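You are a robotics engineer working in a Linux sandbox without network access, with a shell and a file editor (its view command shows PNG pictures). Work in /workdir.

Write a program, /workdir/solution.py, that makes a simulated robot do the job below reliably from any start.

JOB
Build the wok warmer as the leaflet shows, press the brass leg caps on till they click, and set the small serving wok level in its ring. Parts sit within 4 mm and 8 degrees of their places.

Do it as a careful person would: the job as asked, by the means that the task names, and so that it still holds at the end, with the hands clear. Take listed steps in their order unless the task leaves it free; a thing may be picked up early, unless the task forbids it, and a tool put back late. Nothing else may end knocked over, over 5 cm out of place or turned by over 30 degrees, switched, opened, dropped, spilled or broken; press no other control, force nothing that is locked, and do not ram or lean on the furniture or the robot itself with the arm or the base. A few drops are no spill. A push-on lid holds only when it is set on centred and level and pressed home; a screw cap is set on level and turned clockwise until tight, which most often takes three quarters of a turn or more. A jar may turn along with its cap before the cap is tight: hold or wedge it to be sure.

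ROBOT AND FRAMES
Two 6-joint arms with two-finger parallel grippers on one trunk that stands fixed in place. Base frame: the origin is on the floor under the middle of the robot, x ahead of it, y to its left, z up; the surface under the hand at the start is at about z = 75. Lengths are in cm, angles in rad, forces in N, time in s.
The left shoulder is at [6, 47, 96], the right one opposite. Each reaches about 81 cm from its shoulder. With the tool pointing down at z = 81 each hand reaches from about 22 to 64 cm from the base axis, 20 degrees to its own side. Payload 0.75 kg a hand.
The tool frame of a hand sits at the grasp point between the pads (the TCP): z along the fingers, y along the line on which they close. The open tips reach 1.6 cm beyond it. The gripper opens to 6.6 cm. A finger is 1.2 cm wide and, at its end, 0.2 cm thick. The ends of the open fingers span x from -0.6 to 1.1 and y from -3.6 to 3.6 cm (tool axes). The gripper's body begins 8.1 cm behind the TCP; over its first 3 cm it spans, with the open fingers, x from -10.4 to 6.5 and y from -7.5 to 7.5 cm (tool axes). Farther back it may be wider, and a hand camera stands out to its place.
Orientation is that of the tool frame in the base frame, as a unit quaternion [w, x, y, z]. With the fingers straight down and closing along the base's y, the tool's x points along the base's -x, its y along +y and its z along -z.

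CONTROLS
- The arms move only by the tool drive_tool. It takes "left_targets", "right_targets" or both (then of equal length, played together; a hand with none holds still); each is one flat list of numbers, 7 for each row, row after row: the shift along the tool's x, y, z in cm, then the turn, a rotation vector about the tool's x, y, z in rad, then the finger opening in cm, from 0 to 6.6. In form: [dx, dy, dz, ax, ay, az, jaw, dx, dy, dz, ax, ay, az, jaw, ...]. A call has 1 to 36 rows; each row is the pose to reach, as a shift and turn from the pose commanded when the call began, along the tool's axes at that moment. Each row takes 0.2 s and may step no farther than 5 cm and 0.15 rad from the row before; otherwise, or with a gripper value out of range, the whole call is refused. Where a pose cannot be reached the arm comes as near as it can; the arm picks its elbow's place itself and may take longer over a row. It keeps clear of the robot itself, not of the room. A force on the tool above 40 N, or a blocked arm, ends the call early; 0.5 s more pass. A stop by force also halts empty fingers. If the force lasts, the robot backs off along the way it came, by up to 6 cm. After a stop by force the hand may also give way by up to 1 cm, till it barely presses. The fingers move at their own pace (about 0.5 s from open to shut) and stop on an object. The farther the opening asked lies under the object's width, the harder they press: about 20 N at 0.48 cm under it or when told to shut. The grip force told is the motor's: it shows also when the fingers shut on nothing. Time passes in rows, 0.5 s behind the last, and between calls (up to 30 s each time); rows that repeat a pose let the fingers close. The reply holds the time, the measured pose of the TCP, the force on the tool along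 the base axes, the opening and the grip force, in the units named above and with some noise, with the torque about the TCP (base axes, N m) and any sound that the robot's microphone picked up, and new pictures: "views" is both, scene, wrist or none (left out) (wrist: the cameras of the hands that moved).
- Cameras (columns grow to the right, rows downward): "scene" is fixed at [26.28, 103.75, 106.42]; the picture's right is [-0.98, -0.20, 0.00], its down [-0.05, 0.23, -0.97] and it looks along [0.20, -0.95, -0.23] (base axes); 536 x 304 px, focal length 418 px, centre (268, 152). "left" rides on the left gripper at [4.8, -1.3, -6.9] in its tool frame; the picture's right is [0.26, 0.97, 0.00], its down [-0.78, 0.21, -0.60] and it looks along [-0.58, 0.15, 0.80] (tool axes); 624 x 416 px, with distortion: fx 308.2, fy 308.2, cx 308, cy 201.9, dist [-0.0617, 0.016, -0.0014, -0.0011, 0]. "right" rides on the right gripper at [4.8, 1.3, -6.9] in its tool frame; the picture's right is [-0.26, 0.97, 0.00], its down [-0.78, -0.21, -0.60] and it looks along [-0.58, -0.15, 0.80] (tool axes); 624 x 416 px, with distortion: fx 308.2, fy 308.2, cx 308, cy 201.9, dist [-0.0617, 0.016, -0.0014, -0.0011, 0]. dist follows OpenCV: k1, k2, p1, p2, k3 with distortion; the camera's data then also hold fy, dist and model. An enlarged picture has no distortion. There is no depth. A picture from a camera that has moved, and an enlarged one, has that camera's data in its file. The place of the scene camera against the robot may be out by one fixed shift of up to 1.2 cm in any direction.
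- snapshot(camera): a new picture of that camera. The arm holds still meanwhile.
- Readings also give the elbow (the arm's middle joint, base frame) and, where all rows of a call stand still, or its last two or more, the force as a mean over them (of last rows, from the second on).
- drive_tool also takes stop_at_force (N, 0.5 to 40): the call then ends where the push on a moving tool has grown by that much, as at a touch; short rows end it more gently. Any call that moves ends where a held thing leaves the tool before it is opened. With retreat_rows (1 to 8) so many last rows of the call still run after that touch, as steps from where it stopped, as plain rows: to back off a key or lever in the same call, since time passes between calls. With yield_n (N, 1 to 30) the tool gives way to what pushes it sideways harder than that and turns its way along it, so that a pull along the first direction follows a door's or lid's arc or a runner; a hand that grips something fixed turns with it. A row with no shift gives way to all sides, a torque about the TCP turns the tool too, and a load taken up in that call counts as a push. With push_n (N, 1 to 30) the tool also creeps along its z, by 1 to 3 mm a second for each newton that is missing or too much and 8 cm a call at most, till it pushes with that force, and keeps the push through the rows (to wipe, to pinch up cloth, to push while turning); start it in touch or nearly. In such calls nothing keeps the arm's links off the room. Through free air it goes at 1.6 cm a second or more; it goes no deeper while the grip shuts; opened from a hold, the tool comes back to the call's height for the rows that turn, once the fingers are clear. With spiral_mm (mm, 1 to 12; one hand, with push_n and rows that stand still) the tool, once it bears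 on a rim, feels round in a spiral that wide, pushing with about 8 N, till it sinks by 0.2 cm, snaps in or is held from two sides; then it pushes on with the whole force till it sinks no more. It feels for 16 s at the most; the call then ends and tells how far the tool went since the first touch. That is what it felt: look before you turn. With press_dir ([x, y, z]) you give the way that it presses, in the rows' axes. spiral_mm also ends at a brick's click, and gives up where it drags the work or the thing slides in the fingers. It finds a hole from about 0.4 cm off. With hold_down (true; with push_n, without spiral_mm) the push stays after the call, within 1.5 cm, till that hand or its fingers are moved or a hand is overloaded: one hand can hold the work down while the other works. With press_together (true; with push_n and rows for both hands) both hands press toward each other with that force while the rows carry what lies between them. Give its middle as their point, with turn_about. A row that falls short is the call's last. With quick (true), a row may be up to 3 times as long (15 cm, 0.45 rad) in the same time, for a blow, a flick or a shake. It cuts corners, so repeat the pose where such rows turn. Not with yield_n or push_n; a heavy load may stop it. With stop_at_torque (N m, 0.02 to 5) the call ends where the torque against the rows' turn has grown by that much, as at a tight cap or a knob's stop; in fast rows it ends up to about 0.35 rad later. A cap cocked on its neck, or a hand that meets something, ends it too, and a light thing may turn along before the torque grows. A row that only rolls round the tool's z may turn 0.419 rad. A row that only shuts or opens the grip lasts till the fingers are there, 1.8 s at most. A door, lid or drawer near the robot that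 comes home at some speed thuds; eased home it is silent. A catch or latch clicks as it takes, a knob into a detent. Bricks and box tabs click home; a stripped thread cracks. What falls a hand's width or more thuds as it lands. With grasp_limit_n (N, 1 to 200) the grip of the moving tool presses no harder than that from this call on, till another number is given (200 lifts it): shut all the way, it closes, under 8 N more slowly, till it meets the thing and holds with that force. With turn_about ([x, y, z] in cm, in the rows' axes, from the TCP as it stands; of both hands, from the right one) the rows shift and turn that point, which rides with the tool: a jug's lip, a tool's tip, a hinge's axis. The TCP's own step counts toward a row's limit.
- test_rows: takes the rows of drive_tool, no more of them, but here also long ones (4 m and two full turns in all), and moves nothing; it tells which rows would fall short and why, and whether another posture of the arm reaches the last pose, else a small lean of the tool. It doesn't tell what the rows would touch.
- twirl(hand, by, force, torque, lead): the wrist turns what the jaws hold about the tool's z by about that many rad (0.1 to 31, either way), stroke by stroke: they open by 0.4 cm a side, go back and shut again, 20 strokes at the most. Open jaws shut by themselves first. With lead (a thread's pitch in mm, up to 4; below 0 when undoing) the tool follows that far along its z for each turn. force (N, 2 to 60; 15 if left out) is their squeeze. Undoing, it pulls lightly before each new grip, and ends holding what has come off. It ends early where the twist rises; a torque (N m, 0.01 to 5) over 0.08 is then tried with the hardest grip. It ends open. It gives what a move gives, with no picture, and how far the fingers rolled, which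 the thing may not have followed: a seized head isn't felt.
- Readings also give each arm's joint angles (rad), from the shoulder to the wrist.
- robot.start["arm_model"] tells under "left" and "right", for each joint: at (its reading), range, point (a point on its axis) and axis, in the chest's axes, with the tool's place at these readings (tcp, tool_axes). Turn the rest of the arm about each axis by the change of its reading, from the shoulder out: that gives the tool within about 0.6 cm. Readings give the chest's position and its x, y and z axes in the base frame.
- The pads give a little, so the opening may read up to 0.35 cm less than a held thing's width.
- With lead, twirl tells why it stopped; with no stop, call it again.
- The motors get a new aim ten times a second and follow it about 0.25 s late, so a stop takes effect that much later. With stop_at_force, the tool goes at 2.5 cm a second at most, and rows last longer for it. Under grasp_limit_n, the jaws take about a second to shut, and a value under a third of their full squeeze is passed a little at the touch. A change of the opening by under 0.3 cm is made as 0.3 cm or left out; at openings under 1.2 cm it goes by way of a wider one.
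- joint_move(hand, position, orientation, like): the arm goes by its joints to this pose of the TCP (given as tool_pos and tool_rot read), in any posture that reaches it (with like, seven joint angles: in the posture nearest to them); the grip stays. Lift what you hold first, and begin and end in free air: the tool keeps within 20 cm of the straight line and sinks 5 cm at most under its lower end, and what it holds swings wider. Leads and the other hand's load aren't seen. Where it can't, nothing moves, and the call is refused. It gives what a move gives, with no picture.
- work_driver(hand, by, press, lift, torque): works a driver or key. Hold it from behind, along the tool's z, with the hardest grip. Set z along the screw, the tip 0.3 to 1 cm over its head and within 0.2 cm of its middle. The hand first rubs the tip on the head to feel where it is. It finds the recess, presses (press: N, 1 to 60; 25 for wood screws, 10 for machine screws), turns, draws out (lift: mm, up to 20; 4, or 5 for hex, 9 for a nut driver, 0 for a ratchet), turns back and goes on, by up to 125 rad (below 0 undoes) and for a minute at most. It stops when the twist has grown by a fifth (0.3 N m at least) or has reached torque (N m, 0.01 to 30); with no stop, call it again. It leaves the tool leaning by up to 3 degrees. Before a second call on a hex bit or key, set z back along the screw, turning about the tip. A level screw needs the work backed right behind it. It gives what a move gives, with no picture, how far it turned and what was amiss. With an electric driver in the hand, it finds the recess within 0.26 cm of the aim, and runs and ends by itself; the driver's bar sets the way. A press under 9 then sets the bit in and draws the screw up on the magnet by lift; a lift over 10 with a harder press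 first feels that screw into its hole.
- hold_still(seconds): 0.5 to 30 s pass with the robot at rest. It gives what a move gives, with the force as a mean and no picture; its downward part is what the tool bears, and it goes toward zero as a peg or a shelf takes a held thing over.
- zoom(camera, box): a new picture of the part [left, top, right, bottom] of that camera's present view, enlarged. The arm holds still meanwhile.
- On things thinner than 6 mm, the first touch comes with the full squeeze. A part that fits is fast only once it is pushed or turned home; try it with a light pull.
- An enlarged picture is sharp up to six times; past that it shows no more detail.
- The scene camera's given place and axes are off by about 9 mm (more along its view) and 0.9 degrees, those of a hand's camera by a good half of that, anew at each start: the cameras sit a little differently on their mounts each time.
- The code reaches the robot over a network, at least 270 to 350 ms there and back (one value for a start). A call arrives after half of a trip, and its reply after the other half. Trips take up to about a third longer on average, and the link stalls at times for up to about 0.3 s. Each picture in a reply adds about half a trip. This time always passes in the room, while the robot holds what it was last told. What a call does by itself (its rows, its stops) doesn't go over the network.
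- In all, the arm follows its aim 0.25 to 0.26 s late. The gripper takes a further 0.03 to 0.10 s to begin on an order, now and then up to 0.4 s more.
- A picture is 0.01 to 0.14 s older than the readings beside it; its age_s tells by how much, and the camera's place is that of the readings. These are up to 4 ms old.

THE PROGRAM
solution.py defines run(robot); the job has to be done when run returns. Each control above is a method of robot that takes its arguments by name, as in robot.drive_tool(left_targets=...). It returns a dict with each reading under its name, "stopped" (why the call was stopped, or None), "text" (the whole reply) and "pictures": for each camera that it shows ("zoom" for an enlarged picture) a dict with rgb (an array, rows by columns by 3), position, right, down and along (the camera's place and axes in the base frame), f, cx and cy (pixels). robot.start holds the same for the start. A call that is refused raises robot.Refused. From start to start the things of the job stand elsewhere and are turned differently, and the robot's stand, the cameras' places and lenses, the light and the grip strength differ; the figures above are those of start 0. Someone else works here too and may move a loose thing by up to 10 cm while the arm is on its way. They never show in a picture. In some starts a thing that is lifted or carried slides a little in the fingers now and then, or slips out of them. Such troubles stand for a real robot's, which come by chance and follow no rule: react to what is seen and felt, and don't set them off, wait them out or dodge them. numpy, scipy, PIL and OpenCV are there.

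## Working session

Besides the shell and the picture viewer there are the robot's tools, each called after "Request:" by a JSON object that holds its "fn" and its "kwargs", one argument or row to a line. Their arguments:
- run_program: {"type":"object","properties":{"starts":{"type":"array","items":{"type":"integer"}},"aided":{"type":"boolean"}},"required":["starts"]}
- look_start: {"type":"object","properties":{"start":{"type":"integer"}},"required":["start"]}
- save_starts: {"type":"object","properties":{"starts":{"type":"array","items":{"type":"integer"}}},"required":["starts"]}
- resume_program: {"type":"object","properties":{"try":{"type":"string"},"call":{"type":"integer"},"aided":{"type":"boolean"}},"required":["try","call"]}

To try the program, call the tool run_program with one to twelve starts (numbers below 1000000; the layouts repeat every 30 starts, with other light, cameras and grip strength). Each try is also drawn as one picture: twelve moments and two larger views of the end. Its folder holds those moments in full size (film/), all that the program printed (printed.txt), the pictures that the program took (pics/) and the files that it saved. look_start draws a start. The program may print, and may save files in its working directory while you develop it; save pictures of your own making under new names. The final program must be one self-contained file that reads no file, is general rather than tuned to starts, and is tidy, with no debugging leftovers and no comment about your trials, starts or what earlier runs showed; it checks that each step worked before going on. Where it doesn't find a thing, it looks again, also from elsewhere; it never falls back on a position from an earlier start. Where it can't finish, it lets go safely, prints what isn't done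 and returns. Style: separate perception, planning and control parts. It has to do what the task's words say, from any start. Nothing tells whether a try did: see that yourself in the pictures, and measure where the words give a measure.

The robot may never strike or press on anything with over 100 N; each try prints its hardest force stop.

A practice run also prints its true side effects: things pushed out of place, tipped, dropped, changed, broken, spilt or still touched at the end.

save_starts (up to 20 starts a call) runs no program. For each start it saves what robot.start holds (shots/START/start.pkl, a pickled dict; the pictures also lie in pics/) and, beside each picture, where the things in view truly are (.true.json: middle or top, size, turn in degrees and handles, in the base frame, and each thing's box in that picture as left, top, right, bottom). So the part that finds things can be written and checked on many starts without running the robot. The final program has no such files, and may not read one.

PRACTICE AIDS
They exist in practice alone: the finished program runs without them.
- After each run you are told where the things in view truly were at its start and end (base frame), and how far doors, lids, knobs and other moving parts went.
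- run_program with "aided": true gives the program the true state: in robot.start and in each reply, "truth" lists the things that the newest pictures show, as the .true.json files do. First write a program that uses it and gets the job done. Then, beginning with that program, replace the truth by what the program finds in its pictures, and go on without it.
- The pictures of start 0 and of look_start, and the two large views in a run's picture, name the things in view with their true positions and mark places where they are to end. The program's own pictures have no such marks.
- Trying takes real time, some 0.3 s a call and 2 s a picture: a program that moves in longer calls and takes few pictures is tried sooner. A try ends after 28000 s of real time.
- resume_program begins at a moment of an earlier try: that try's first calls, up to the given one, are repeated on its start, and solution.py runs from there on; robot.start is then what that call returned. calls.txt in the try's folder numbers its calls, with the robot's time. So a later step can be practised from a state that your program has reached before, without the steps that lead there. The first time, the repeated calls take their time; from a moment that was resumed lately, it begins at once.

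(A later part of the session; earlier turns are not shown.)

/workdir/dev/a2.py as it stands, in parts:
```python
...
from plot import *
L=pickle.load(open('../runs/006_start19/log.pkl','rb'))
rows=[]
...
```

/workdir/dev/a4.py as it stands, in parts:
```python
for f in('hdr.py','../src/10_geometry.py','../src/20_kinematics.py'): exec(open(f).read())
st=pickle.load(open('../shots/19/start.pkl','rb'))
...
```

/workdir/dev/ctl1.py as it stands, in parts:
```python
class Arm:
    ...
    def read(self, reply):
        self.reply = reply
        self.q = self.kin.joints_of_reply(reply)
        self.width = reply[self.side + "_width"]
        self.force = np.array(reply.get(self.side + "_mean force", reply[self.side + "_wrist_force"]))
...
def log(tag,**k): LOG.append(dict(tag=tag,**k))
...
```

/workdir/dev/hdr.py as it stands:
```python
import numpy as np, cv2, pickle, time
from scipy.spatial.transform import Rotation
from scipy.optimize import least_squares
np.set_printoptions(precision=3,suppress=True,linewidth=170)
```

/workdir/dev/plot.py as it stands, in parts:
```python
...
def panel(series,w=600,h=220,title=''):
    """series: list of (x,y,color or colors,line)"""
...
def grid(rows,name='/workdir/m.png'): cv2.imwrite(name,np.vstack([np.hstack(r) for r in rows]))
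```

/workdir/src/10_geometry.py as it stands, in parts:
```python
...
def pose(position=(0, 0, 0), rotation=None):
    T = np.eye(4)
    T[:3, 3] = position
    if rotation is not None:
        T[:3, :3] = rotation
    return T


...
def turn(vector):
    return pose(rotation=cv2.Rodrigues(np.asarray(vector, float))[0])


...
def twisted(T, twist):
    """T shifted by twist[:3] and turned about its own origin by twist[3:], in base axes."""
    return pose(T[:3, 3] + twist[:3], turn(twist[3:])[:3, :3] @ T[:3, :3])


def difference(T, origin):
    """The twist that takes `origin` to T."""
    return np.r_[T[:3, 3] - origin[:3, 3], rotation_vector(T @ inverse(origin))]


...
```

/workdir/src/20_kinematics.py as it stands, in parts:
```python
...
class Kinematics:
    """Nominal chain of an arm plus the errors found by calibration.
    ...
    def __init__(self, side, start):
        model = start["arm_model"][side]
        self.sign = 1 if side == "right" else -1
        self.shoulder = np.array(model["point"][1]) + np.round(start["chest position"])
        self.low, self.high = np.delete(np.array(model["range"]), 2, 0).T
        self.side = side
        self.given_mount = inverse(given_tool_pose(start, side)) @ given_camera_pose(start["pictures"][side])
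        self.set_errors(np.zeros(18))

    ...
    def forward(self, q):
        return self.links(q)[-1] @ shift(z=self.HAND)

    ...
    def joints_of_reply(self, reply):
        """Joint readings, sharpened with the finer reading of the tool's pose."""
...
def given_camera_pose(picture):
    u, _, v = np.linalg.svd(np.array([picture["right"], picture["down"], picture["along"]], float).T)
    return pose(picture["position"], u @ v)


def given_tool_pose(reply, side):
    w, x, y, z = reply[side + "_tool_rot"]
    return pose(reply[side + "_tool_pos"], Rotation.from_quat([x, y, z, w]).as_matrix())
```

View /workdir/m.png

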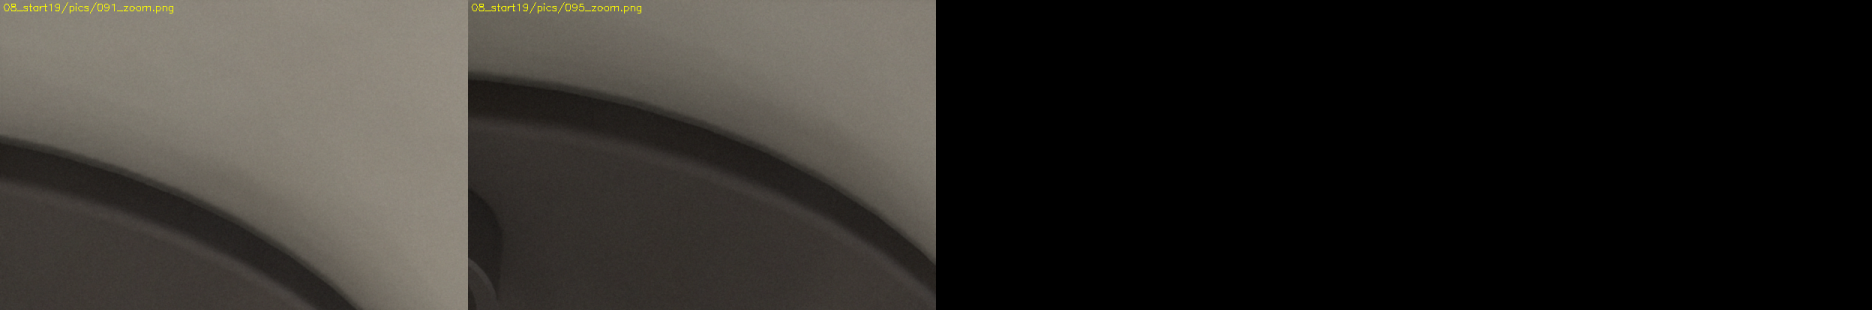

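```bash
cd /workdir/dev; cat > a5.py <<'E'
for f in('hdr.py','../src/10_geometry.py','../src/20_kinematics.py'): exec(open(f).read())
from plot import *
L=pickle.load(open('../runs/006_start19/log.pkl','rb'))
for side in('left','right'):
    K=Kinematics(side,L[0]['r'])
    E=[e['r'] for e in L if e['tag']=='cal' and e['side']==side]
    A=[given_tool_pose(r,side) for r in E];C=[given_camera_pose(r['pictures'][side]) for r in E];Q=[K.joints_of_reply(r) for r in E]
    for use in([1,1,0],[1,0,1],[1,1,1]):
        def f(x):
            x=x*np.repeat(use,6)
            return np.concatenate([difference(pose(x[6:9])@turn(x[9:12])@K.forward(q+x[12:])@twisted(K.given_mount,x[:6]),c)*[1,1,1,20,20,20] for q,c in zip(Q,C)])
        s=least_squares(f,np.zeros(18));print(side,use,s.fun.reshape(-1,6).std(0),s.x*100)
L=pickle.load(open('../runs/008_start19/log.pkl','rb'))
R=[e for e in L if e['tag']=='ramp'];G=[]
q=np.array([e['q'] for e in R]);a=np.array([e['aim'] for e in R])
P=[panel([((a[:,j]-a[0,j])*1000,(q[:,j]-a[0,j])*1000,(0,0,255),1)],560,400,f'j{j} meas vs aim') for j in range(6)]
grid([P[:3],P[3:]])
E
python3 a5.py
```

```text
left [1, 1, 0] [0.014 0.013 0.017 0.007 0.01  0.011] [-7.126 -1.93   1.099  0.089  0.093 -0.076  0.862  5.155 -2.655  0.066 -0.072  0.017  0.     0.     0.     0.     0.     0.   ]
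left [1, 0, 1] [0.015 0.018 0.017 0.011 0.014 0.012] [ 3.815 46.431  1.15   0.12   0.05  10.054  0.    -0.     0.    -0.    -0.    -0.     0.138 -0.083  0.119 -0.097 -0.011 10.291]
left [1, 1, 1] [0.014 0.013 0.017 0.007 0.01  0.011] [ -0.428  27.028   1.248   0.086   0.099   5.93  -20.675   5.333  -0.639   0.04   -0.062  -0.406  -0.425   0.033  -0.008  -0.029  -0.017   6.009]
right [1, 1, 0] [0.013 0.018 0.017 0.01  0.01  0.012] [ 8.39  -7.359 -0.172  0.157 -0.022 -0.066 11.91  10.557 -0.915  0.044 -0.054 -0.003  0.     0.     0.     0.     0.     0.   ]
right [1, 0, 1] [0.02  0.03  0.017 0.01  0.01  0.012] [ 4.824 -1.343  0.596  0.156  0.002  1.385 -0.    -0.     0.    -0.     0.     0.    -0.039  0.165 -0.303 -0.03   0.022 -1.479]
right [1, 1, 1] [0.012 0.017 0.016 0.009 0.01  0.013] [  9.287 -11.169   0.547   0.15   -0.012  -0.857  -5.493   8.378   1.927   0.044  -0.027   0.304  -0.3     0.008   0.035  -0.037  -0.071   0.81 ]
```

View /workdir/m.png

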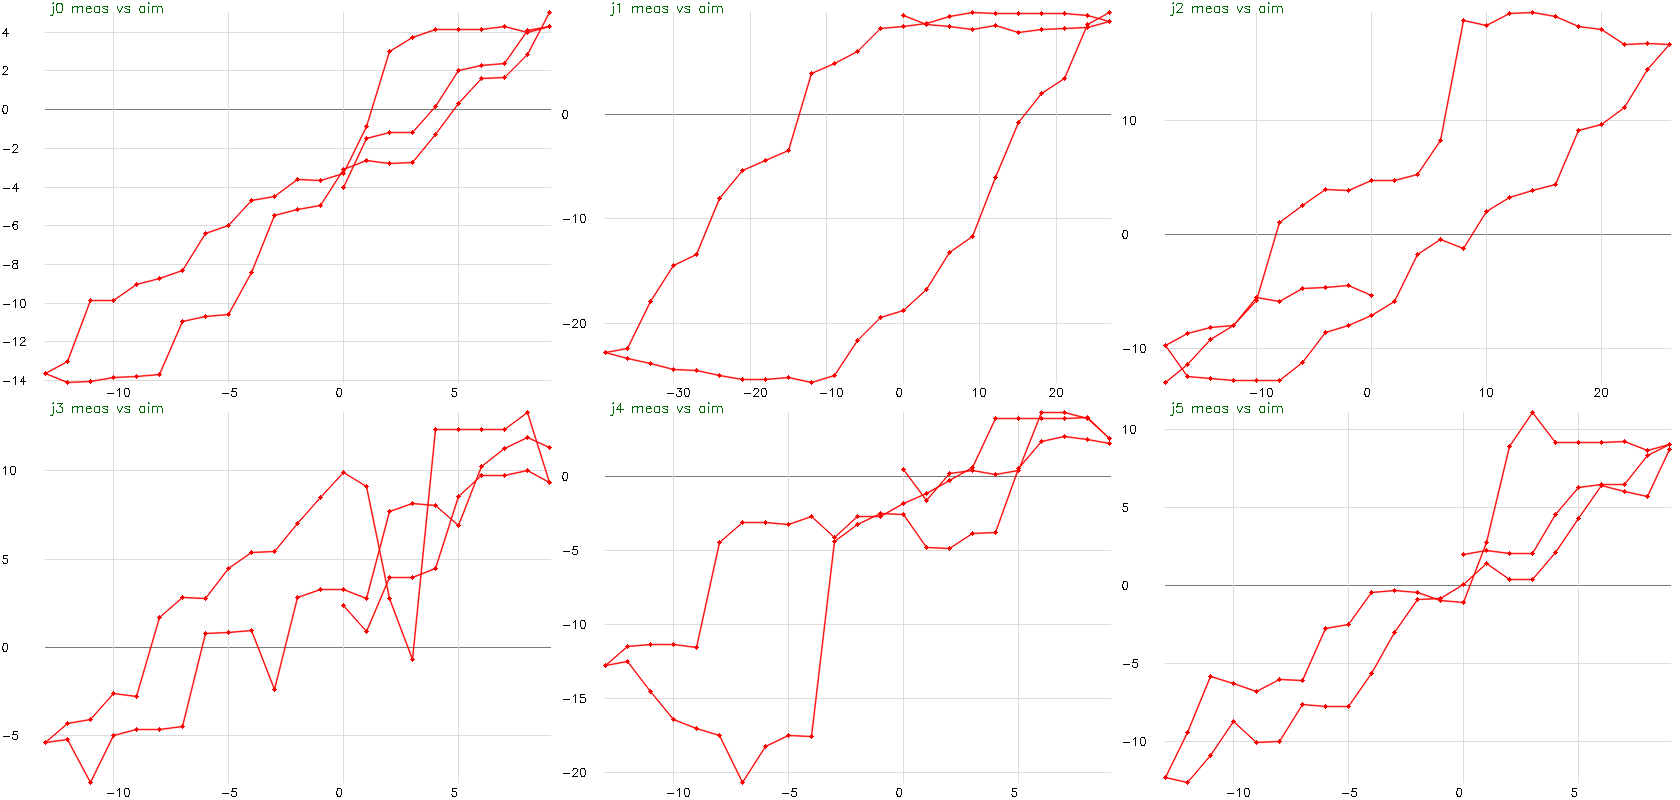

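```bash
cd /workdir/dev; cat > a6.py <<'E'
for f in('hdr.py','../src/10_geometry.py','../src/20_kinematics.py'): exec(open(f).read())
L=pickle.load(open('../runs/008_start19/log.pkl','rb'))
K=Kinematics('right',pickle.load(open('../shots/19/start.pkl','rb')))
R=[e for e in L if e['tag']=='ramp']
np.set_printoptions(precision=1,suppress=True,linewidth=170,formatter={'float':lambda x:'%6.1f'%x})
for a,b in zip(R,R[1:]):
    print(b['t'],(b['q']-a['q'])*1000,'lag',(b['aim']-b['q'])*1000,'dx',difference(K.forward(b['q']),K.forward(a['q']))[:3]*10,b['F'])
print(R[0]['q']*100)
E
python3 a6.py
```

```text
44.3 [   2.5   -0.9    0.8   -1.5   -2.1    0.3] lag [   2.5   -5.7    2.5    0.1    2.6   -1.3] dx [  -1.0    0.9    0.4] [   5.7    7.3   -1.3]
45.4 [   0.3   -0.2   -0.2    3.0    1.8   -0.2] lag [   3.2   -2.4    0.7   -2.0    1.8   -0.0] dx [  -0.6    0.1   -0.0] [   2.7    2.6   -1.2]
46.5 [   0.0   -0.3   -0.1    0.0    0.2   -0.0] lag [   4.2    0.9   -1.2   -1.0    2.7    1.0] dx [   0.0    0.0    0.2] [   0.7   -0.2   -1.0]
47.6 [   1.4    0.4   -1.1    0.5   -0.2    2.5] lag [   3.8    3.5   -2.1   -0.5    3.9   -0.6] dx [  -0.5    0.8    0.2] [   0.8    1.0   -0.7]
48.8 [   1.9   -0.7    0.4    4.0    0.3    1.7] lag [   3.0    7.1   -4.5   -3.5    4.6   -1.3] dx [  -1.4    0.9    0.2] [  -3.6   -3.9   -2.0]
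49.8 [   0.2    0.3   -2.5    1.2    3.9    0.2] lag [   3.7    9.8   -4.0   -3.7    1.7   -0.5] dx [  -0.2    0.1    0.4] [  -1.1   -0.8   -0.3]
50.9 [   0.1    0.1   -0.2    0.0   -0.1    0.0] lag [   4.6   12.7   -5.8   -2.7    2.7    0.5] dx [  -0.0    0.1    0.0] [   0.2   -1.3    0.5]
51.9 [   1.7    0.0   -0.5    0.3   -0.4    1.8] lag [   3.9   15.7   -7.3   -2.0    4.1   -0.4] dx [  -0.8    0.8    0.2] [  -3.2   -4.4    0.5]
53.0 [   0.2    0.6   -1.0   -0.7   -1.4    0.7] lag [   4.7   18.1   -8.2   -0.4    6.5   -0.0] dx [   0.2    0.4    0.2] [  -2.3   -4.4    1.4]
54.0 [  -0.3    0.6   -2.8    4.0    1.4   -0.3] lag [   4.0   14.5   -3.5   -5.3    4.0   -0.7] dx [  -0.0    0.5    0.5] [  -0.3   -2.4    0.8]
55.1 [   0.3    0.1   -0.2   -1.0   -0.1    0.6] lag [   2.7   11.3   -1.3   -5.3    3.1   -2.3] dx [  -0.0    0.1    0.0] [  -2.5   -3.6   -0.5]
56.2 [  -0.1    0.1   -0.1   -0.0   -0.1   -0.1] lag [   1.8    8.2    0.8   -6.3    2.1   -3.2] dx [   0.1   -0.0    0.0] [   0.4   -0.3   -1.0]
57.2 [   0.0    0.0    0.0    0.0    0.0    0.0] lag [   0.8    5.2    2.8   -7.3    1.1   -4.2] dx [   0.0    0.0    0.0] [   0.3   -0.1    0.5]
58.3 [   0.0    0.0    0.0    0.0    0.0    0.0] lag [  -0.2    2.2    4.8   -8.3    0.1   -5.2] dx [   0.0    0.0    0.0] [  -0.4   -0.7   -0.9]
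59.3 [  -0.5    0.0    1.6  -13.0   -3.3    1.9] lag [  -0.7   -0.8    5.2    3.7    2.5   -8.1] dx [   1.8   -1.0   -0.1] [   3.8    6.6    0.7]
60.4 [  -0.7   -0.3    2.6    3.5   -0.8   -2.2] lag [  -1.0   -3.5    4.6   -0.8    2.3   -7.0] dx [  -0.4   -0.4   -0.8] [   1.7    5.1   -0.6]
61.4 [  -3.9   -0.7    0.6    6.3   -0.9   -6.2] lag [   1.9   -5.8    6.0   -8.1    2.2   -1.8] dx [   1.2   -0.9    0.2] [   3.2    4.9   -1.4]
62.5 [  -2.4   -0.3    0.9    0.8   -0.7   -3.9] lag [   3.3   -8.5    7.1   -9.9    1.9    1.1] dx [   1.0   -0.9   -0.1] [   2.6    3.7   -1.8]
63.6 [  -0.4   -0.2    1.2   -1.4   -0.9    0.1] lag [   2.7  -11.3    7.9   -9.5    1.7   -0.0] dx [   0.3   -0.4   -0.2] [   5.7    8.9    0.0]
64.6 [   0.1   -2.2    4.1   -1.5    0.0    0.5] lag [   1.6  -12.1    5.8   -9.0    0.7   -1.6] dx [  -0.4   -0.9   -0.2] [   6.2    9.1   -2.9]
65.7 [  -0.9   -1.1    1.3   -1.6   -1.4    0.1] lag [   1.5  -13.9    6.5   -8.4    1.1   -2.7] dx [   0.6   -0.5    0.3] [   5.8    8.4   -1.5]
66.8 [  -0.2   -1.0   -0.7   -0.0    1.4   -0.1] lag [   0.7  -16.0    9.2   -9.4   -1.3   -3.6] dx [   0.1   -0.1    0.7] [   4.3    6.5   -2.4]
67.8 [  -1.3   -7.4    3.2   -0.9   -0.5   -2.1] lag [   1.0  -11.6    8.0   -9.5   -1.8   -2.5] dx [   0.5   -0.9    3.2] [   5.8    8.7   -1.9]
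68.8 [  -0.4   -0.9    1.3   -1.7    0.1   -0.2] lag [   0.4  -13.6    8.7   -8.8   -2.9   -3.3] dx [   0.2   -0.5    0.1] [   4.4    6.7   -1.1]
69.9 [  -1.9   -0.9    0.6    0.0   -0.0   -3.3] lag [   1.3  -15.7   10.1   -9.8   -3.9   -1.0] dx [   0.8   -0.8    0.3] [   4.8    6.1   -3.0]
71.0 [  -0.4   -2.7    0.5   -1.2   -1.3    0.0] lag [   0.7  -16.0   11.6   -9.7   -3.5   -2.0] dx [   0.4   -0.1    1.6] [   6.6    8.5   -0.6]
72.1 [  -0.3   -5.3    4.8   -4.5   -7.1   -0.7] lag [   0.0  -13.6    8.9   -6.2    2.6   -2.2] dx [   0.7   -0.3    2.1] [   5.5    7.9   -2.2]
73.1 [  -0.8   -1.1    0.5    0.2    0.2    0.5] lag [  -0.1  -15.5   10.3   -7.4    1.3   -3.7] dx [   0.3   -0.4    0.4] [   4.4    6.8   -2.6]
74.2 [   0.0   -3.4    1.5   -1.5   -0.0    0.5] lag [  -1.2  -15.1   10.8   -6.9    0.4   -5.2] dx [  -0.0   -0.3    1.5] [   6.5    9.0   -1.3]
75.3 [  -3.2   -4.5    3.4   -0.2   -0.1   -3.6] lag [   1.0  -13.6    9.5   -7.7   -0.5   -2.6] dx [   1.1   -1.7    1.4] [   6.3    9.3   -0.3]
76.4 [  -0.6   -0.3    2.1   -1.1   -1.3   -2.9] lag [   0.6  -16.2    9.3   -7.6   -0.2   -0.7] dx [   0.2   -0.5   -0.5] [   4.5    6.2   -2.4]
77.5 [  -0.4   -0.6    0.1    0.2    0.3   -0.3] lag [   2.1  -12.6    7.2   -6.8    0.5    0.6] dx [   0.2   -0.2    0.3] [   4.0    6.4   -0.9]
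78.5 [   0.0   -0.5   -0.1   -2.4   -2.1    1.7] lag [   3.1   -9.1    5.3   -3.4    3.5   -0.1] dx [   0.5    0.2    0.6] [   4.0    7.3   -0.2]
79.6 [   0.2   -0.6    1.4    2.6   -1.9    2.2] lag [   3.9   -5.5    1.9   -5.0    6.4   -1.3] dx [  -0.4    0.3   -0.0] [   4.6    4.7   -1.1]
80.6 [   0.1   -0.1    0.2    0.4   -0.5   -1.3] lag [   4.8   -2.4   -0.3   -4.4    8.0    1.0] dx [  -0.0    0.1    0.0] [   3.7    5.5   -0.2]
81.7 [   0.1   -0.5    0.9   -0.0   -0.5    0.1] lag [   5.7    1.0   -3.2   -3.4    9.5    2.0] dx [  -0.1   -0.1   -0.0] [   2.2    4.0    0.2]
82.8 [   2.8   -0.3    0.4    0.1   -3.1    2.3] lag [   3.9    4.4   -5.6   -2.5   13.6    0.6] dx [  -1.1    1.4    0.4] [   2.4    3.7   -0.2]
83.8 [   0.3   -0.1   -0.1    5.3    2.4   -0.1] lag [   4.7    7.4   -7.4   -6.8   12.2    1.8] dx [  -0.9    0.2   -0.2] [  -0.3   -2.0   -0.7]
84.9 [   0.1    0.2   -1.0    0.0    0.7    0.0] lag [   5.6   10.2   -8.4   -5.8   12.5    2.8] dx [   0.0    0.1    0.2] [  -2.4   -3.5   -1.0]
86.0 [   2.2   -0.5    0.4    0.1   -0.1    2.2] lag [   4.4   13.6  -10.8   -5.0   13.6    1.6] dx [  -1.1    0.7    0.1] [  -0.8   -2.3    0.2]
87.0 [   2.9    0.7  -10.6   -3.3   13.2    2.6] lag [   2.4   16.0   -2.2   -0.6    1.4   -0.0] dx [  -0.7    1.0    2.4] [  -4.0   -6.8   -0.7]
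88.0 [   0.3    3.3   -3.0    5.2    1.1    2.1] lag [   3.2   15.7   -1.3   -4.8    1.3   -1.1] dx [  -0.4    0.9   -1.0] [  -5.5   -7.8   -0.9]
89.1 [   0.2    2.2   -0.5    0.5    0.7    0.1] lag [   3.9   16.5   -2.8   -4.3    1.6   -0.2] dx [  -0.2    0.1   -1.2] [  -3.8   -5.1   -0.1]
90.1 [   1.9    0.7   -0.0    0.0   -0.0    0.9] lag [   3.1   18.8   -4.8   -3.3    2.6   -0.1] dx [  -0.9    0.7   -0.4] [  -3.2   -4.6    1.1]
91.2 [   0.4    2.0   -0.9   -0.5   -2.3    1.3] lag [   3.6   19.8   -5.8   -1.8    5.8   -0.4] dx [   0.2    0.6   -0.6] [  -1.9   -3.9    1.3]
92.2 [  -0.1    3.6    0.2    4.9   -0.0   -1.0] lag [   4.8   19.2   -8.0   -5.7    6.9    1.6] dx [  -0.6    0.2   -2.2] [  -4.3   -6.8   -1.3]
93.2 [   0.0    1.5   -1.4    0.4    1.0   -0.1] lag [   5.7   20.7   -8.6   -5.2    6.9    2.6] dx [   0.0    0.2   -0.4] [  -3.8   -5.1    0.7]
94.2 [   1.4    5.7   -1.6   -0.1    0.0    1.8] lag [   5.3   18.0   -9.0   -4.0    7.8    1.9] dx [  -0.5    0.7   -2.8] [  -4.2   -7.2   -0.4]
95.3 [   1.6    5.2   -6.9   -1.1    4.3    2.2] lag [   4.7   15.8   -4.2   -1.9    4.5    0.7] dx [  -0.1    1.1   -0.9] [  -4.8   -6.7   -0.5]
96.4 [   1.3    2.9   -2.2    3.3    1.9    2.1] lag [   4.4   15.9   -4.0   -4.2    3.6   -0.4] dx [  -0.9    0.8   -1.1] [  -4.9   -7.1    0.5]
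97.4 [   0.1    1.4   -1.3    1.1    0.3   -0.4] lag [   5.3   17.5   -4.7   -4.3    4.3    1.0] dx [  -0.0    0.3   -0.4] [  -4.1   -6.0   -0.7]
98.5 [   1.2    5.2   -2.1    0.6   -0.2   -0.3] lag [   5.1   15.4   -4.6   -3.9    5.5    2.3] dx [  -0.4    0.8   -2.2] [  -5.0   -6.8   -0.8]
99.5 [   2.2    1.2   -1.6   -0.6   -0.3    3.0] lag [   4.0   17.1   -5.0   -2.3    6.8    0.3] dx [  -0.8    1.1   -0.1] [  -2.6   -3.7    1.0]
[  95.7   55.6  131.2   -8.6   75.2    0.3]
```

```bash
cd /workdir && ls -la . src dev runs && cat src/10_geometry.py && cat src/20_kinematics.py
```

```text
.:
total 212
drwxr-xr-x  8 agent agent   4096 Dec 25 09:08 .
drwxr-xr-x 22 root  root    4096 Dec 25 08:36 ..
drwxr-xr-x  2 agent agent   4096 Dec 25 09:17 dev
-rw-r--r--  1 agent agent    713 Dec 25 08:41 dump.py
-rw-r--r--  1 agent agent    843 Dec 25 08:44 dump2.py
-rw-r--r--  1 agent agent 148160 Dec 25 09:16 m.png
-rw-r--r--  1 agent agent    540 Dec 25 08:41 montage.py
drwxr-xr-x  2 agent agent   4096 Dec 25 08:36 pics
drwxr-xr-x  8 agent agent   4096 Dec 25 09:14 runs
drwxr-xr-x 32 agent agent   4096 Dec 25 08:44 shots
-rw-r--r--  1 agent agent  16653 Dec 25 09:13 solution.py
drwxr-xr-x  2 agent agent   4096 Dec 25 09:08 src
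drwxr-xr-x  3 agent agent   4096 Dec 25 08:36 start0

dev:
total 384
drwxr-xr-x 2 agent agent   4096 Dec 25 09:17 .
drwxr-xr-x 8 agent agent   4096 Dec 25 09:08 ..
-rw-r--r-- 1 agent agent   1145 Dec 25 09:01 a2.py
-rw-r--r-- 1 agent agent   2028 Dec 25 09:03 a3.py
-rw-r--r-- 1 agent agent   1052 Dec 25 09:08 a4.py
-rw-r--r-- 1 agent agent   1072 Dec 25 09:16 a5.py
-rw-r--r-- 1 agent agent    535 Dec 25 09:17 a6.py
-rw-r--r-- 1 agent agent    352 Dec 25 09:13 cal19.py
-rw-r--r-- 1 agent agent  57110 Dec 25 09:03 cal_006_start19.pkl
-rw-r--r-- 1 agent agent   4796 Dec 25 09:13 ctl1.py
-rw-r--r-- 1 agent agent   1469 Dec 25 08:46 e1.py
-rw-r--r-- 1 agent agent   1616 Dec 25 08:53 e2.py
-rw-r--r-- 1 agent agent   1931 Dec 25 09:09 e3.py
-rw-r--r-- 1 agent agent   3122 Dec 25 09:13 e4.py
-rw-r--r-- 1 agent agent   1771 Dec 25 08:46 exp_base.py
-rw-r--r-- 1 agent agent    586 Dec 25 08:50 g1.py
-rw-r--r-- 1 agent agent   3290 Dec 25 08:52 g2.py
-rw-r--r-- 1 agent agent   2369 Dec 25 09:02 g3.py
-rw-r--r-- 1 agent agent    185 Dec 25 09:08 hdr.py
-rw-r--r-- 1 agent agent   1181 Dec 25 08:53 kin0.py
-rw-r--r-- 1 agent agent 117942 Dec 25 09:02 mask_left.png
-rw-r--r-- 1 agent agent 126551 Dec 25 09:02 mask_right.png
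-rw-r--r-- 1 agent agent   1328 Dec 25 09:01 plot.py
-rw-r--r-- 1 agent agent   3041 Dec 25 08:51 vis0.py

runs:
total 32
drwxr-xr-x 8 agent agent 4096 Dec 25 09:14 .
drwxr-xr-x 8 agent agent 4096 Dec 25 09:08 ..
drwxr-xr-x 4 agent agent 4096 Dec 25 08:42 002_start11
drwxr-xr-x 3 agent agent 4096 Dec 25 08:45 004_start2
drwxr-xr-x 4 agent agent 4096 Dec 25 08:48 005_start0
drwxr-xr-x 4 agent agent 4096 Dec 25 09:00 006_start19
drwxr-xr-x 4 agent agent 4096 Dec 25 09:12 007_start19
drwxr-xr-x 4 agent agent 4096 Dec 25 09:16 008_start19

src:
total 20
drwxr-xr-x 2 agent agent 4096 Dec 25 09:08 .
drwxr-xr-x 8 agent agent 4096 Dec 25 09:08 ..
-rw-r--r-- 1 agent agent 2651 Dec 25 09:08 10_geometry.py
-rw-r--r-- 1 agent agent 5547 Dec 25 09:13 20_kinematics.py
# ----------------------------------------------------------------------------
# Geometry: poses are 4 x 4 matrices, lengths in cm, angles in rad
# ----------------------------------------------------------------------------

UP = np.array([0.0, 0.0, 1.0])


def unit(v):
    v = np.asarray(v, float)
    return v / (np.linalg.norm(v, axis=-1, keepdims=True) + 1e-12)


def wrap(angle, period=2 * np.pi):
    return (angle + period / 2) % period - period / 2


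def heading(angle):
    return np.array([np.cos(angle), np.sin(angle), 0.0])


def azimuth(v):
    return np.arctan2(v[1], v[0])


def angle_between(a, b):
    return np.arccos(np.clip(unit(a) @ unit(b), -1, 1))


def pose(position=(0, 0, 0), rotation=None):
    T = np.eye(4)
    T[:3, 3] = position
    if rotation is not None:
        T[:3, :3] = rotation
    return T


def shift(x=0.0, y=0.0, z=0.0):
    return pose((x, y, z))


def turn(vector):
    return pose(rotation=cv2.Rodrigues(np.asarray(vector, float))[0])


def turn_x(a):
    c, s = np.cos(a), np.sin(a)
    return np.array([[1, 0, 0, 0], [0, c, -s, 0], [0, s, c, 0], [0, 0, 0, 1.0]])


def turn_y(a):
    c, s = np.cos(a), np.sin(a)
    return np.array([[c, 0, s, 0], [0, 1, 0, 0], [-s, 0, c, 0], [0, 0, 0, 1.0]])


def turn_z(a):
    c, s = np.cos(a), np.sin(a)
    return np.array([[c, -s, 0, 0], [s, c, 0, 0], [0, 0, 1, 0], [0, 0, 0, 1.0]])


def rotation_vector(T):
    return Rotation.from_matrix(T[:3, :3]).as_rotvec()


def inverse(T):
    return pose(-T[:3, :3].T @ T[:3, 3], T[:3, :3].T)


def apply(T, points):
    return np.asarray(points) @ T[:3, :3].T + T[:3, 3]


def twisted(T, twist):
    """T shifted by twist[:3] and turned about its own origin by twist[3:], in base axes."""
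    return pose(T[:3, 3] + twist[:3], turn(twist[3:])[:3, :3] @ T[:3, :3])


def difference(T, origin):
    """The twist that takes `origin` to T."""
    return np.r_[T[:3, 3] - origin[:3, 3], rotation_vector(T @ inverse(origin))]


def raised(T, height):
    return shift(z=height) @ T


def frame(position, z_axis, x_hint=(1.0, 0.0, 0.0)):
    """The pose with this z axis whose x axis lies nearest to the hint."""
    z = unit(z_axis)
    y = np.cross(z, x_hint)
    y = unit(y if np.linalg.norm(y) > 1e-6 else np.cross(z, (0.0, 1.0, 0.0)))
    return pose(position, np.stack([np.cross(y, z), y, z], 1))


def tilt_of(T):
    return angle_between(T[:3, 2], UP)


def yaw_of(T):
    return azimuth(T[:3, 0])


def tool_pose(position, facing, pitch=0.0):
    """A hand that points down, its camera looking toward `facing`, its tips swung ahead by `pitch`."""
    return pose(position) @ turn_z(facing) @ turn_y(np.pi - pitch)
# ----------------------------------------------------------------------------
# Kinematics of one arm, and its calibration
# ----------------------------------------------------------------------------

class Kinematics:
    """Nominal chain of an arm plus the errors found by calibration.

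    `errors` holds six joint offsets, a twist of the camera on the hand and a
    twist of the whole arm about the middle of the work area.
    """

    UPPER, ELBOW_OFFSET, FOREARM, HAND = 30.0, 5.955, 30.0, 19.97
    WORK_CENTRE = np.array([42.0, 0.0, 78.0])
    ERROR_SPREAD = np.array([0.02, 0.015, 0.015, 0.05, 0.04, 0.04,
                             0.4, 0.4, 0.4, 0.012, 0.012, 0.012,
                             0.6, 0.6, 0.6, 0.006, 0.006, 0.006])

    def __init__(self, side, start):
        model = start["arm_model"][side]
        self.sign = 1 if side == "right" else -1
        self.shoulder = np.array(model["point"][1]) + np.round(start["chest position"])
        self.low, self.high = np.delete(np.array(model["range"]), 2, 0).T
        self.side = side
        self.given_mount = inverse(given_tool_pose(start, side)) @ given_camera_pose(start["pictures"][side])
        self.set_errors(np.zeros(18))

    def set_errors(self, errors):
        self.errors = np.array(errors, float)
        self.offsets = self.errors[:6]
        self.mount = twisted(self.given_mount, self.errors[6:12])
        centre = pose(self.WORK_CENTRE)
        self.placing = twisted(centre, self.errors[12:]) @ inverse(centre)

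    def links(self, q):
        """The nominal frames behind each of the six joints."""
        s = self.sign
        waist = pose(self.shoulder) @ turn_z(s * q[0])
        upper = waist @ turn_y(q[1])
        fore = upper @ shift(self.ELBOW_OFFSET, 0, self.UPPER) @ turn_y(q[2])
        rolled = fore @ shift(z=self.FOREARM) @ turn_z(s * q[3])
        bent = rolled @ turn_y(q[4])
        return waist, upper, fore, rolled, bent, bent @ turn_z(s * q[5])

    def forward(self, q):
        return self.links(q)[-1] @ shift(z=self.HAND)

    def jacobian(self, q, point):
        """Motion of a point of the hand and turn of the hand for each joint (6 x 6)."""
        links = self.links(q)
        axes = np.array([T[:3, 1] if k in (1, 2, 4) else self.sign * T[:3, 2] for k, T in enumerate(links)])
        origins = np.array([T[:3, 3] for T in links])
        return np.vstack([np.cross(axes, point - origins).T, axes.T])

    def backward(self, T):
        """Nominal joint angles (elbow up) for tool poses T (..., 4, 4); NaN beyond full stretch."""
        R = T[..., :3, :3]
        wrist = T[..., :3, 3] - self.HAND * R[..., 2] - self.shoulder
        x, y, z = wrist[..., 0], wrist[..., 1], wrist[..., 2]
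        upper, crank = np.hypot(self.UPPER, self.ELBOW_OFFSET), np.arctan2(self.ELBOW_OFFSET, self.UPPER)
        cosine = (x * x + y * y + z * z - upper ** 2 - self.FOREARM ** 2) / (2 * upper * self.FOREARM)
        bend = np.arccos(np.where(np.abs(cosine) < 1, cosine, np.nan))
        waist = np.arctan2(y, x)
        lean = (np.arctan2(np.hypot(x, y), z) - crank
                - np.arctan2(self.FOREARM * np.sin(bend), upper + self.FOREARM * np.cos(bend)))
        cw, sw, cf, sf = np.cos(waist), np.sin(waist), np.cos(lean + bend + crank), np.sin(lean + bend + crank)
        forearm_axes = np.stack([np.stack([cw * cf, sw * cf, -sf], -1), np.stack([-sw, cw, 0 * cw], -1),
                                 np.stack([cw * sf, sw * sf, cf], -1)], -2)
        M = forearm_axes @ R
        return np.stack([self.sign * waist, lean, bend + crank,
                         self.sign * np.arctan2(M[..., 1, 2], M[..., 0, 2]),
                         np.arccos(np.clip(M[..., 2, 2], -1, 1)),
                         self.sign * np.arctan2(M[..., 2, 1], -M[..., 2, 0])], -1)

    def tool(self, q):
        """Where the hand truly is at these joint readings."""
        return self.placing @ self.forward(q + self.offsets)

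    def camera(self, q):
        return self.tool(q) @ self.mount

    def joints(self, T):
        """The joint readings at which the hand truly is at T."""
        return self.backward(inverse(self.placing) @ T) - self.offsets

    def joints_of_reply(self, reply):
        """Joint readings, sharpened with the finer reading of the tool's pose."""
        q = np.delete(reply[self.side + "_joint angles"], 2)
        T = self.forward(q)
        weights = np.repeat([1 / 0.01, 1 / 0.0006], 3)
        A = np.vstack([self.jacobian(q, T[:3, 3]) * weights[:, None], np.eye(6) / 0.0007])
        b = np.r_[difference(given_tool_pose(reply, self.side), T) * weights, np.zeros(6)]
        return q + np.linalg.lstsq(A, b, rcond=None)[0]

    def joints_of_picture(self, picture):
        return self.backward(given_camera_pose(picture) @ inverse(self.given_mount))

    def slack(self, T):
        """How far (rad) the poses T are from a joint's end or a singular posture; below 0 is out of reach."""
        q = self.joints(T)
        margins = np.concatenate([q - self.low, self.high - q, q[..., 2:3] - 0.3, q[..., 4:5] - 0.25,
                                  2.2 - np.abs(q[..., 3:4])], -1)
        return np.nan_to_num(margins.min(-1), nan=-1.0)


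def given_camera_pose(picture):
    u, _, v = np.linalg.svd(np.array([picture["right"], picture["down"], picture["along"]], float).T)
    return pose(picture["position"], u @ v)


def given_tool_pose(reply, side):
    w, x, y, z = reply[side + "_tool_rot"]
    return pose(reply[side + "_tool_pos"], Rotation.from_quat([x, y, z, w]).as_matrix())
```

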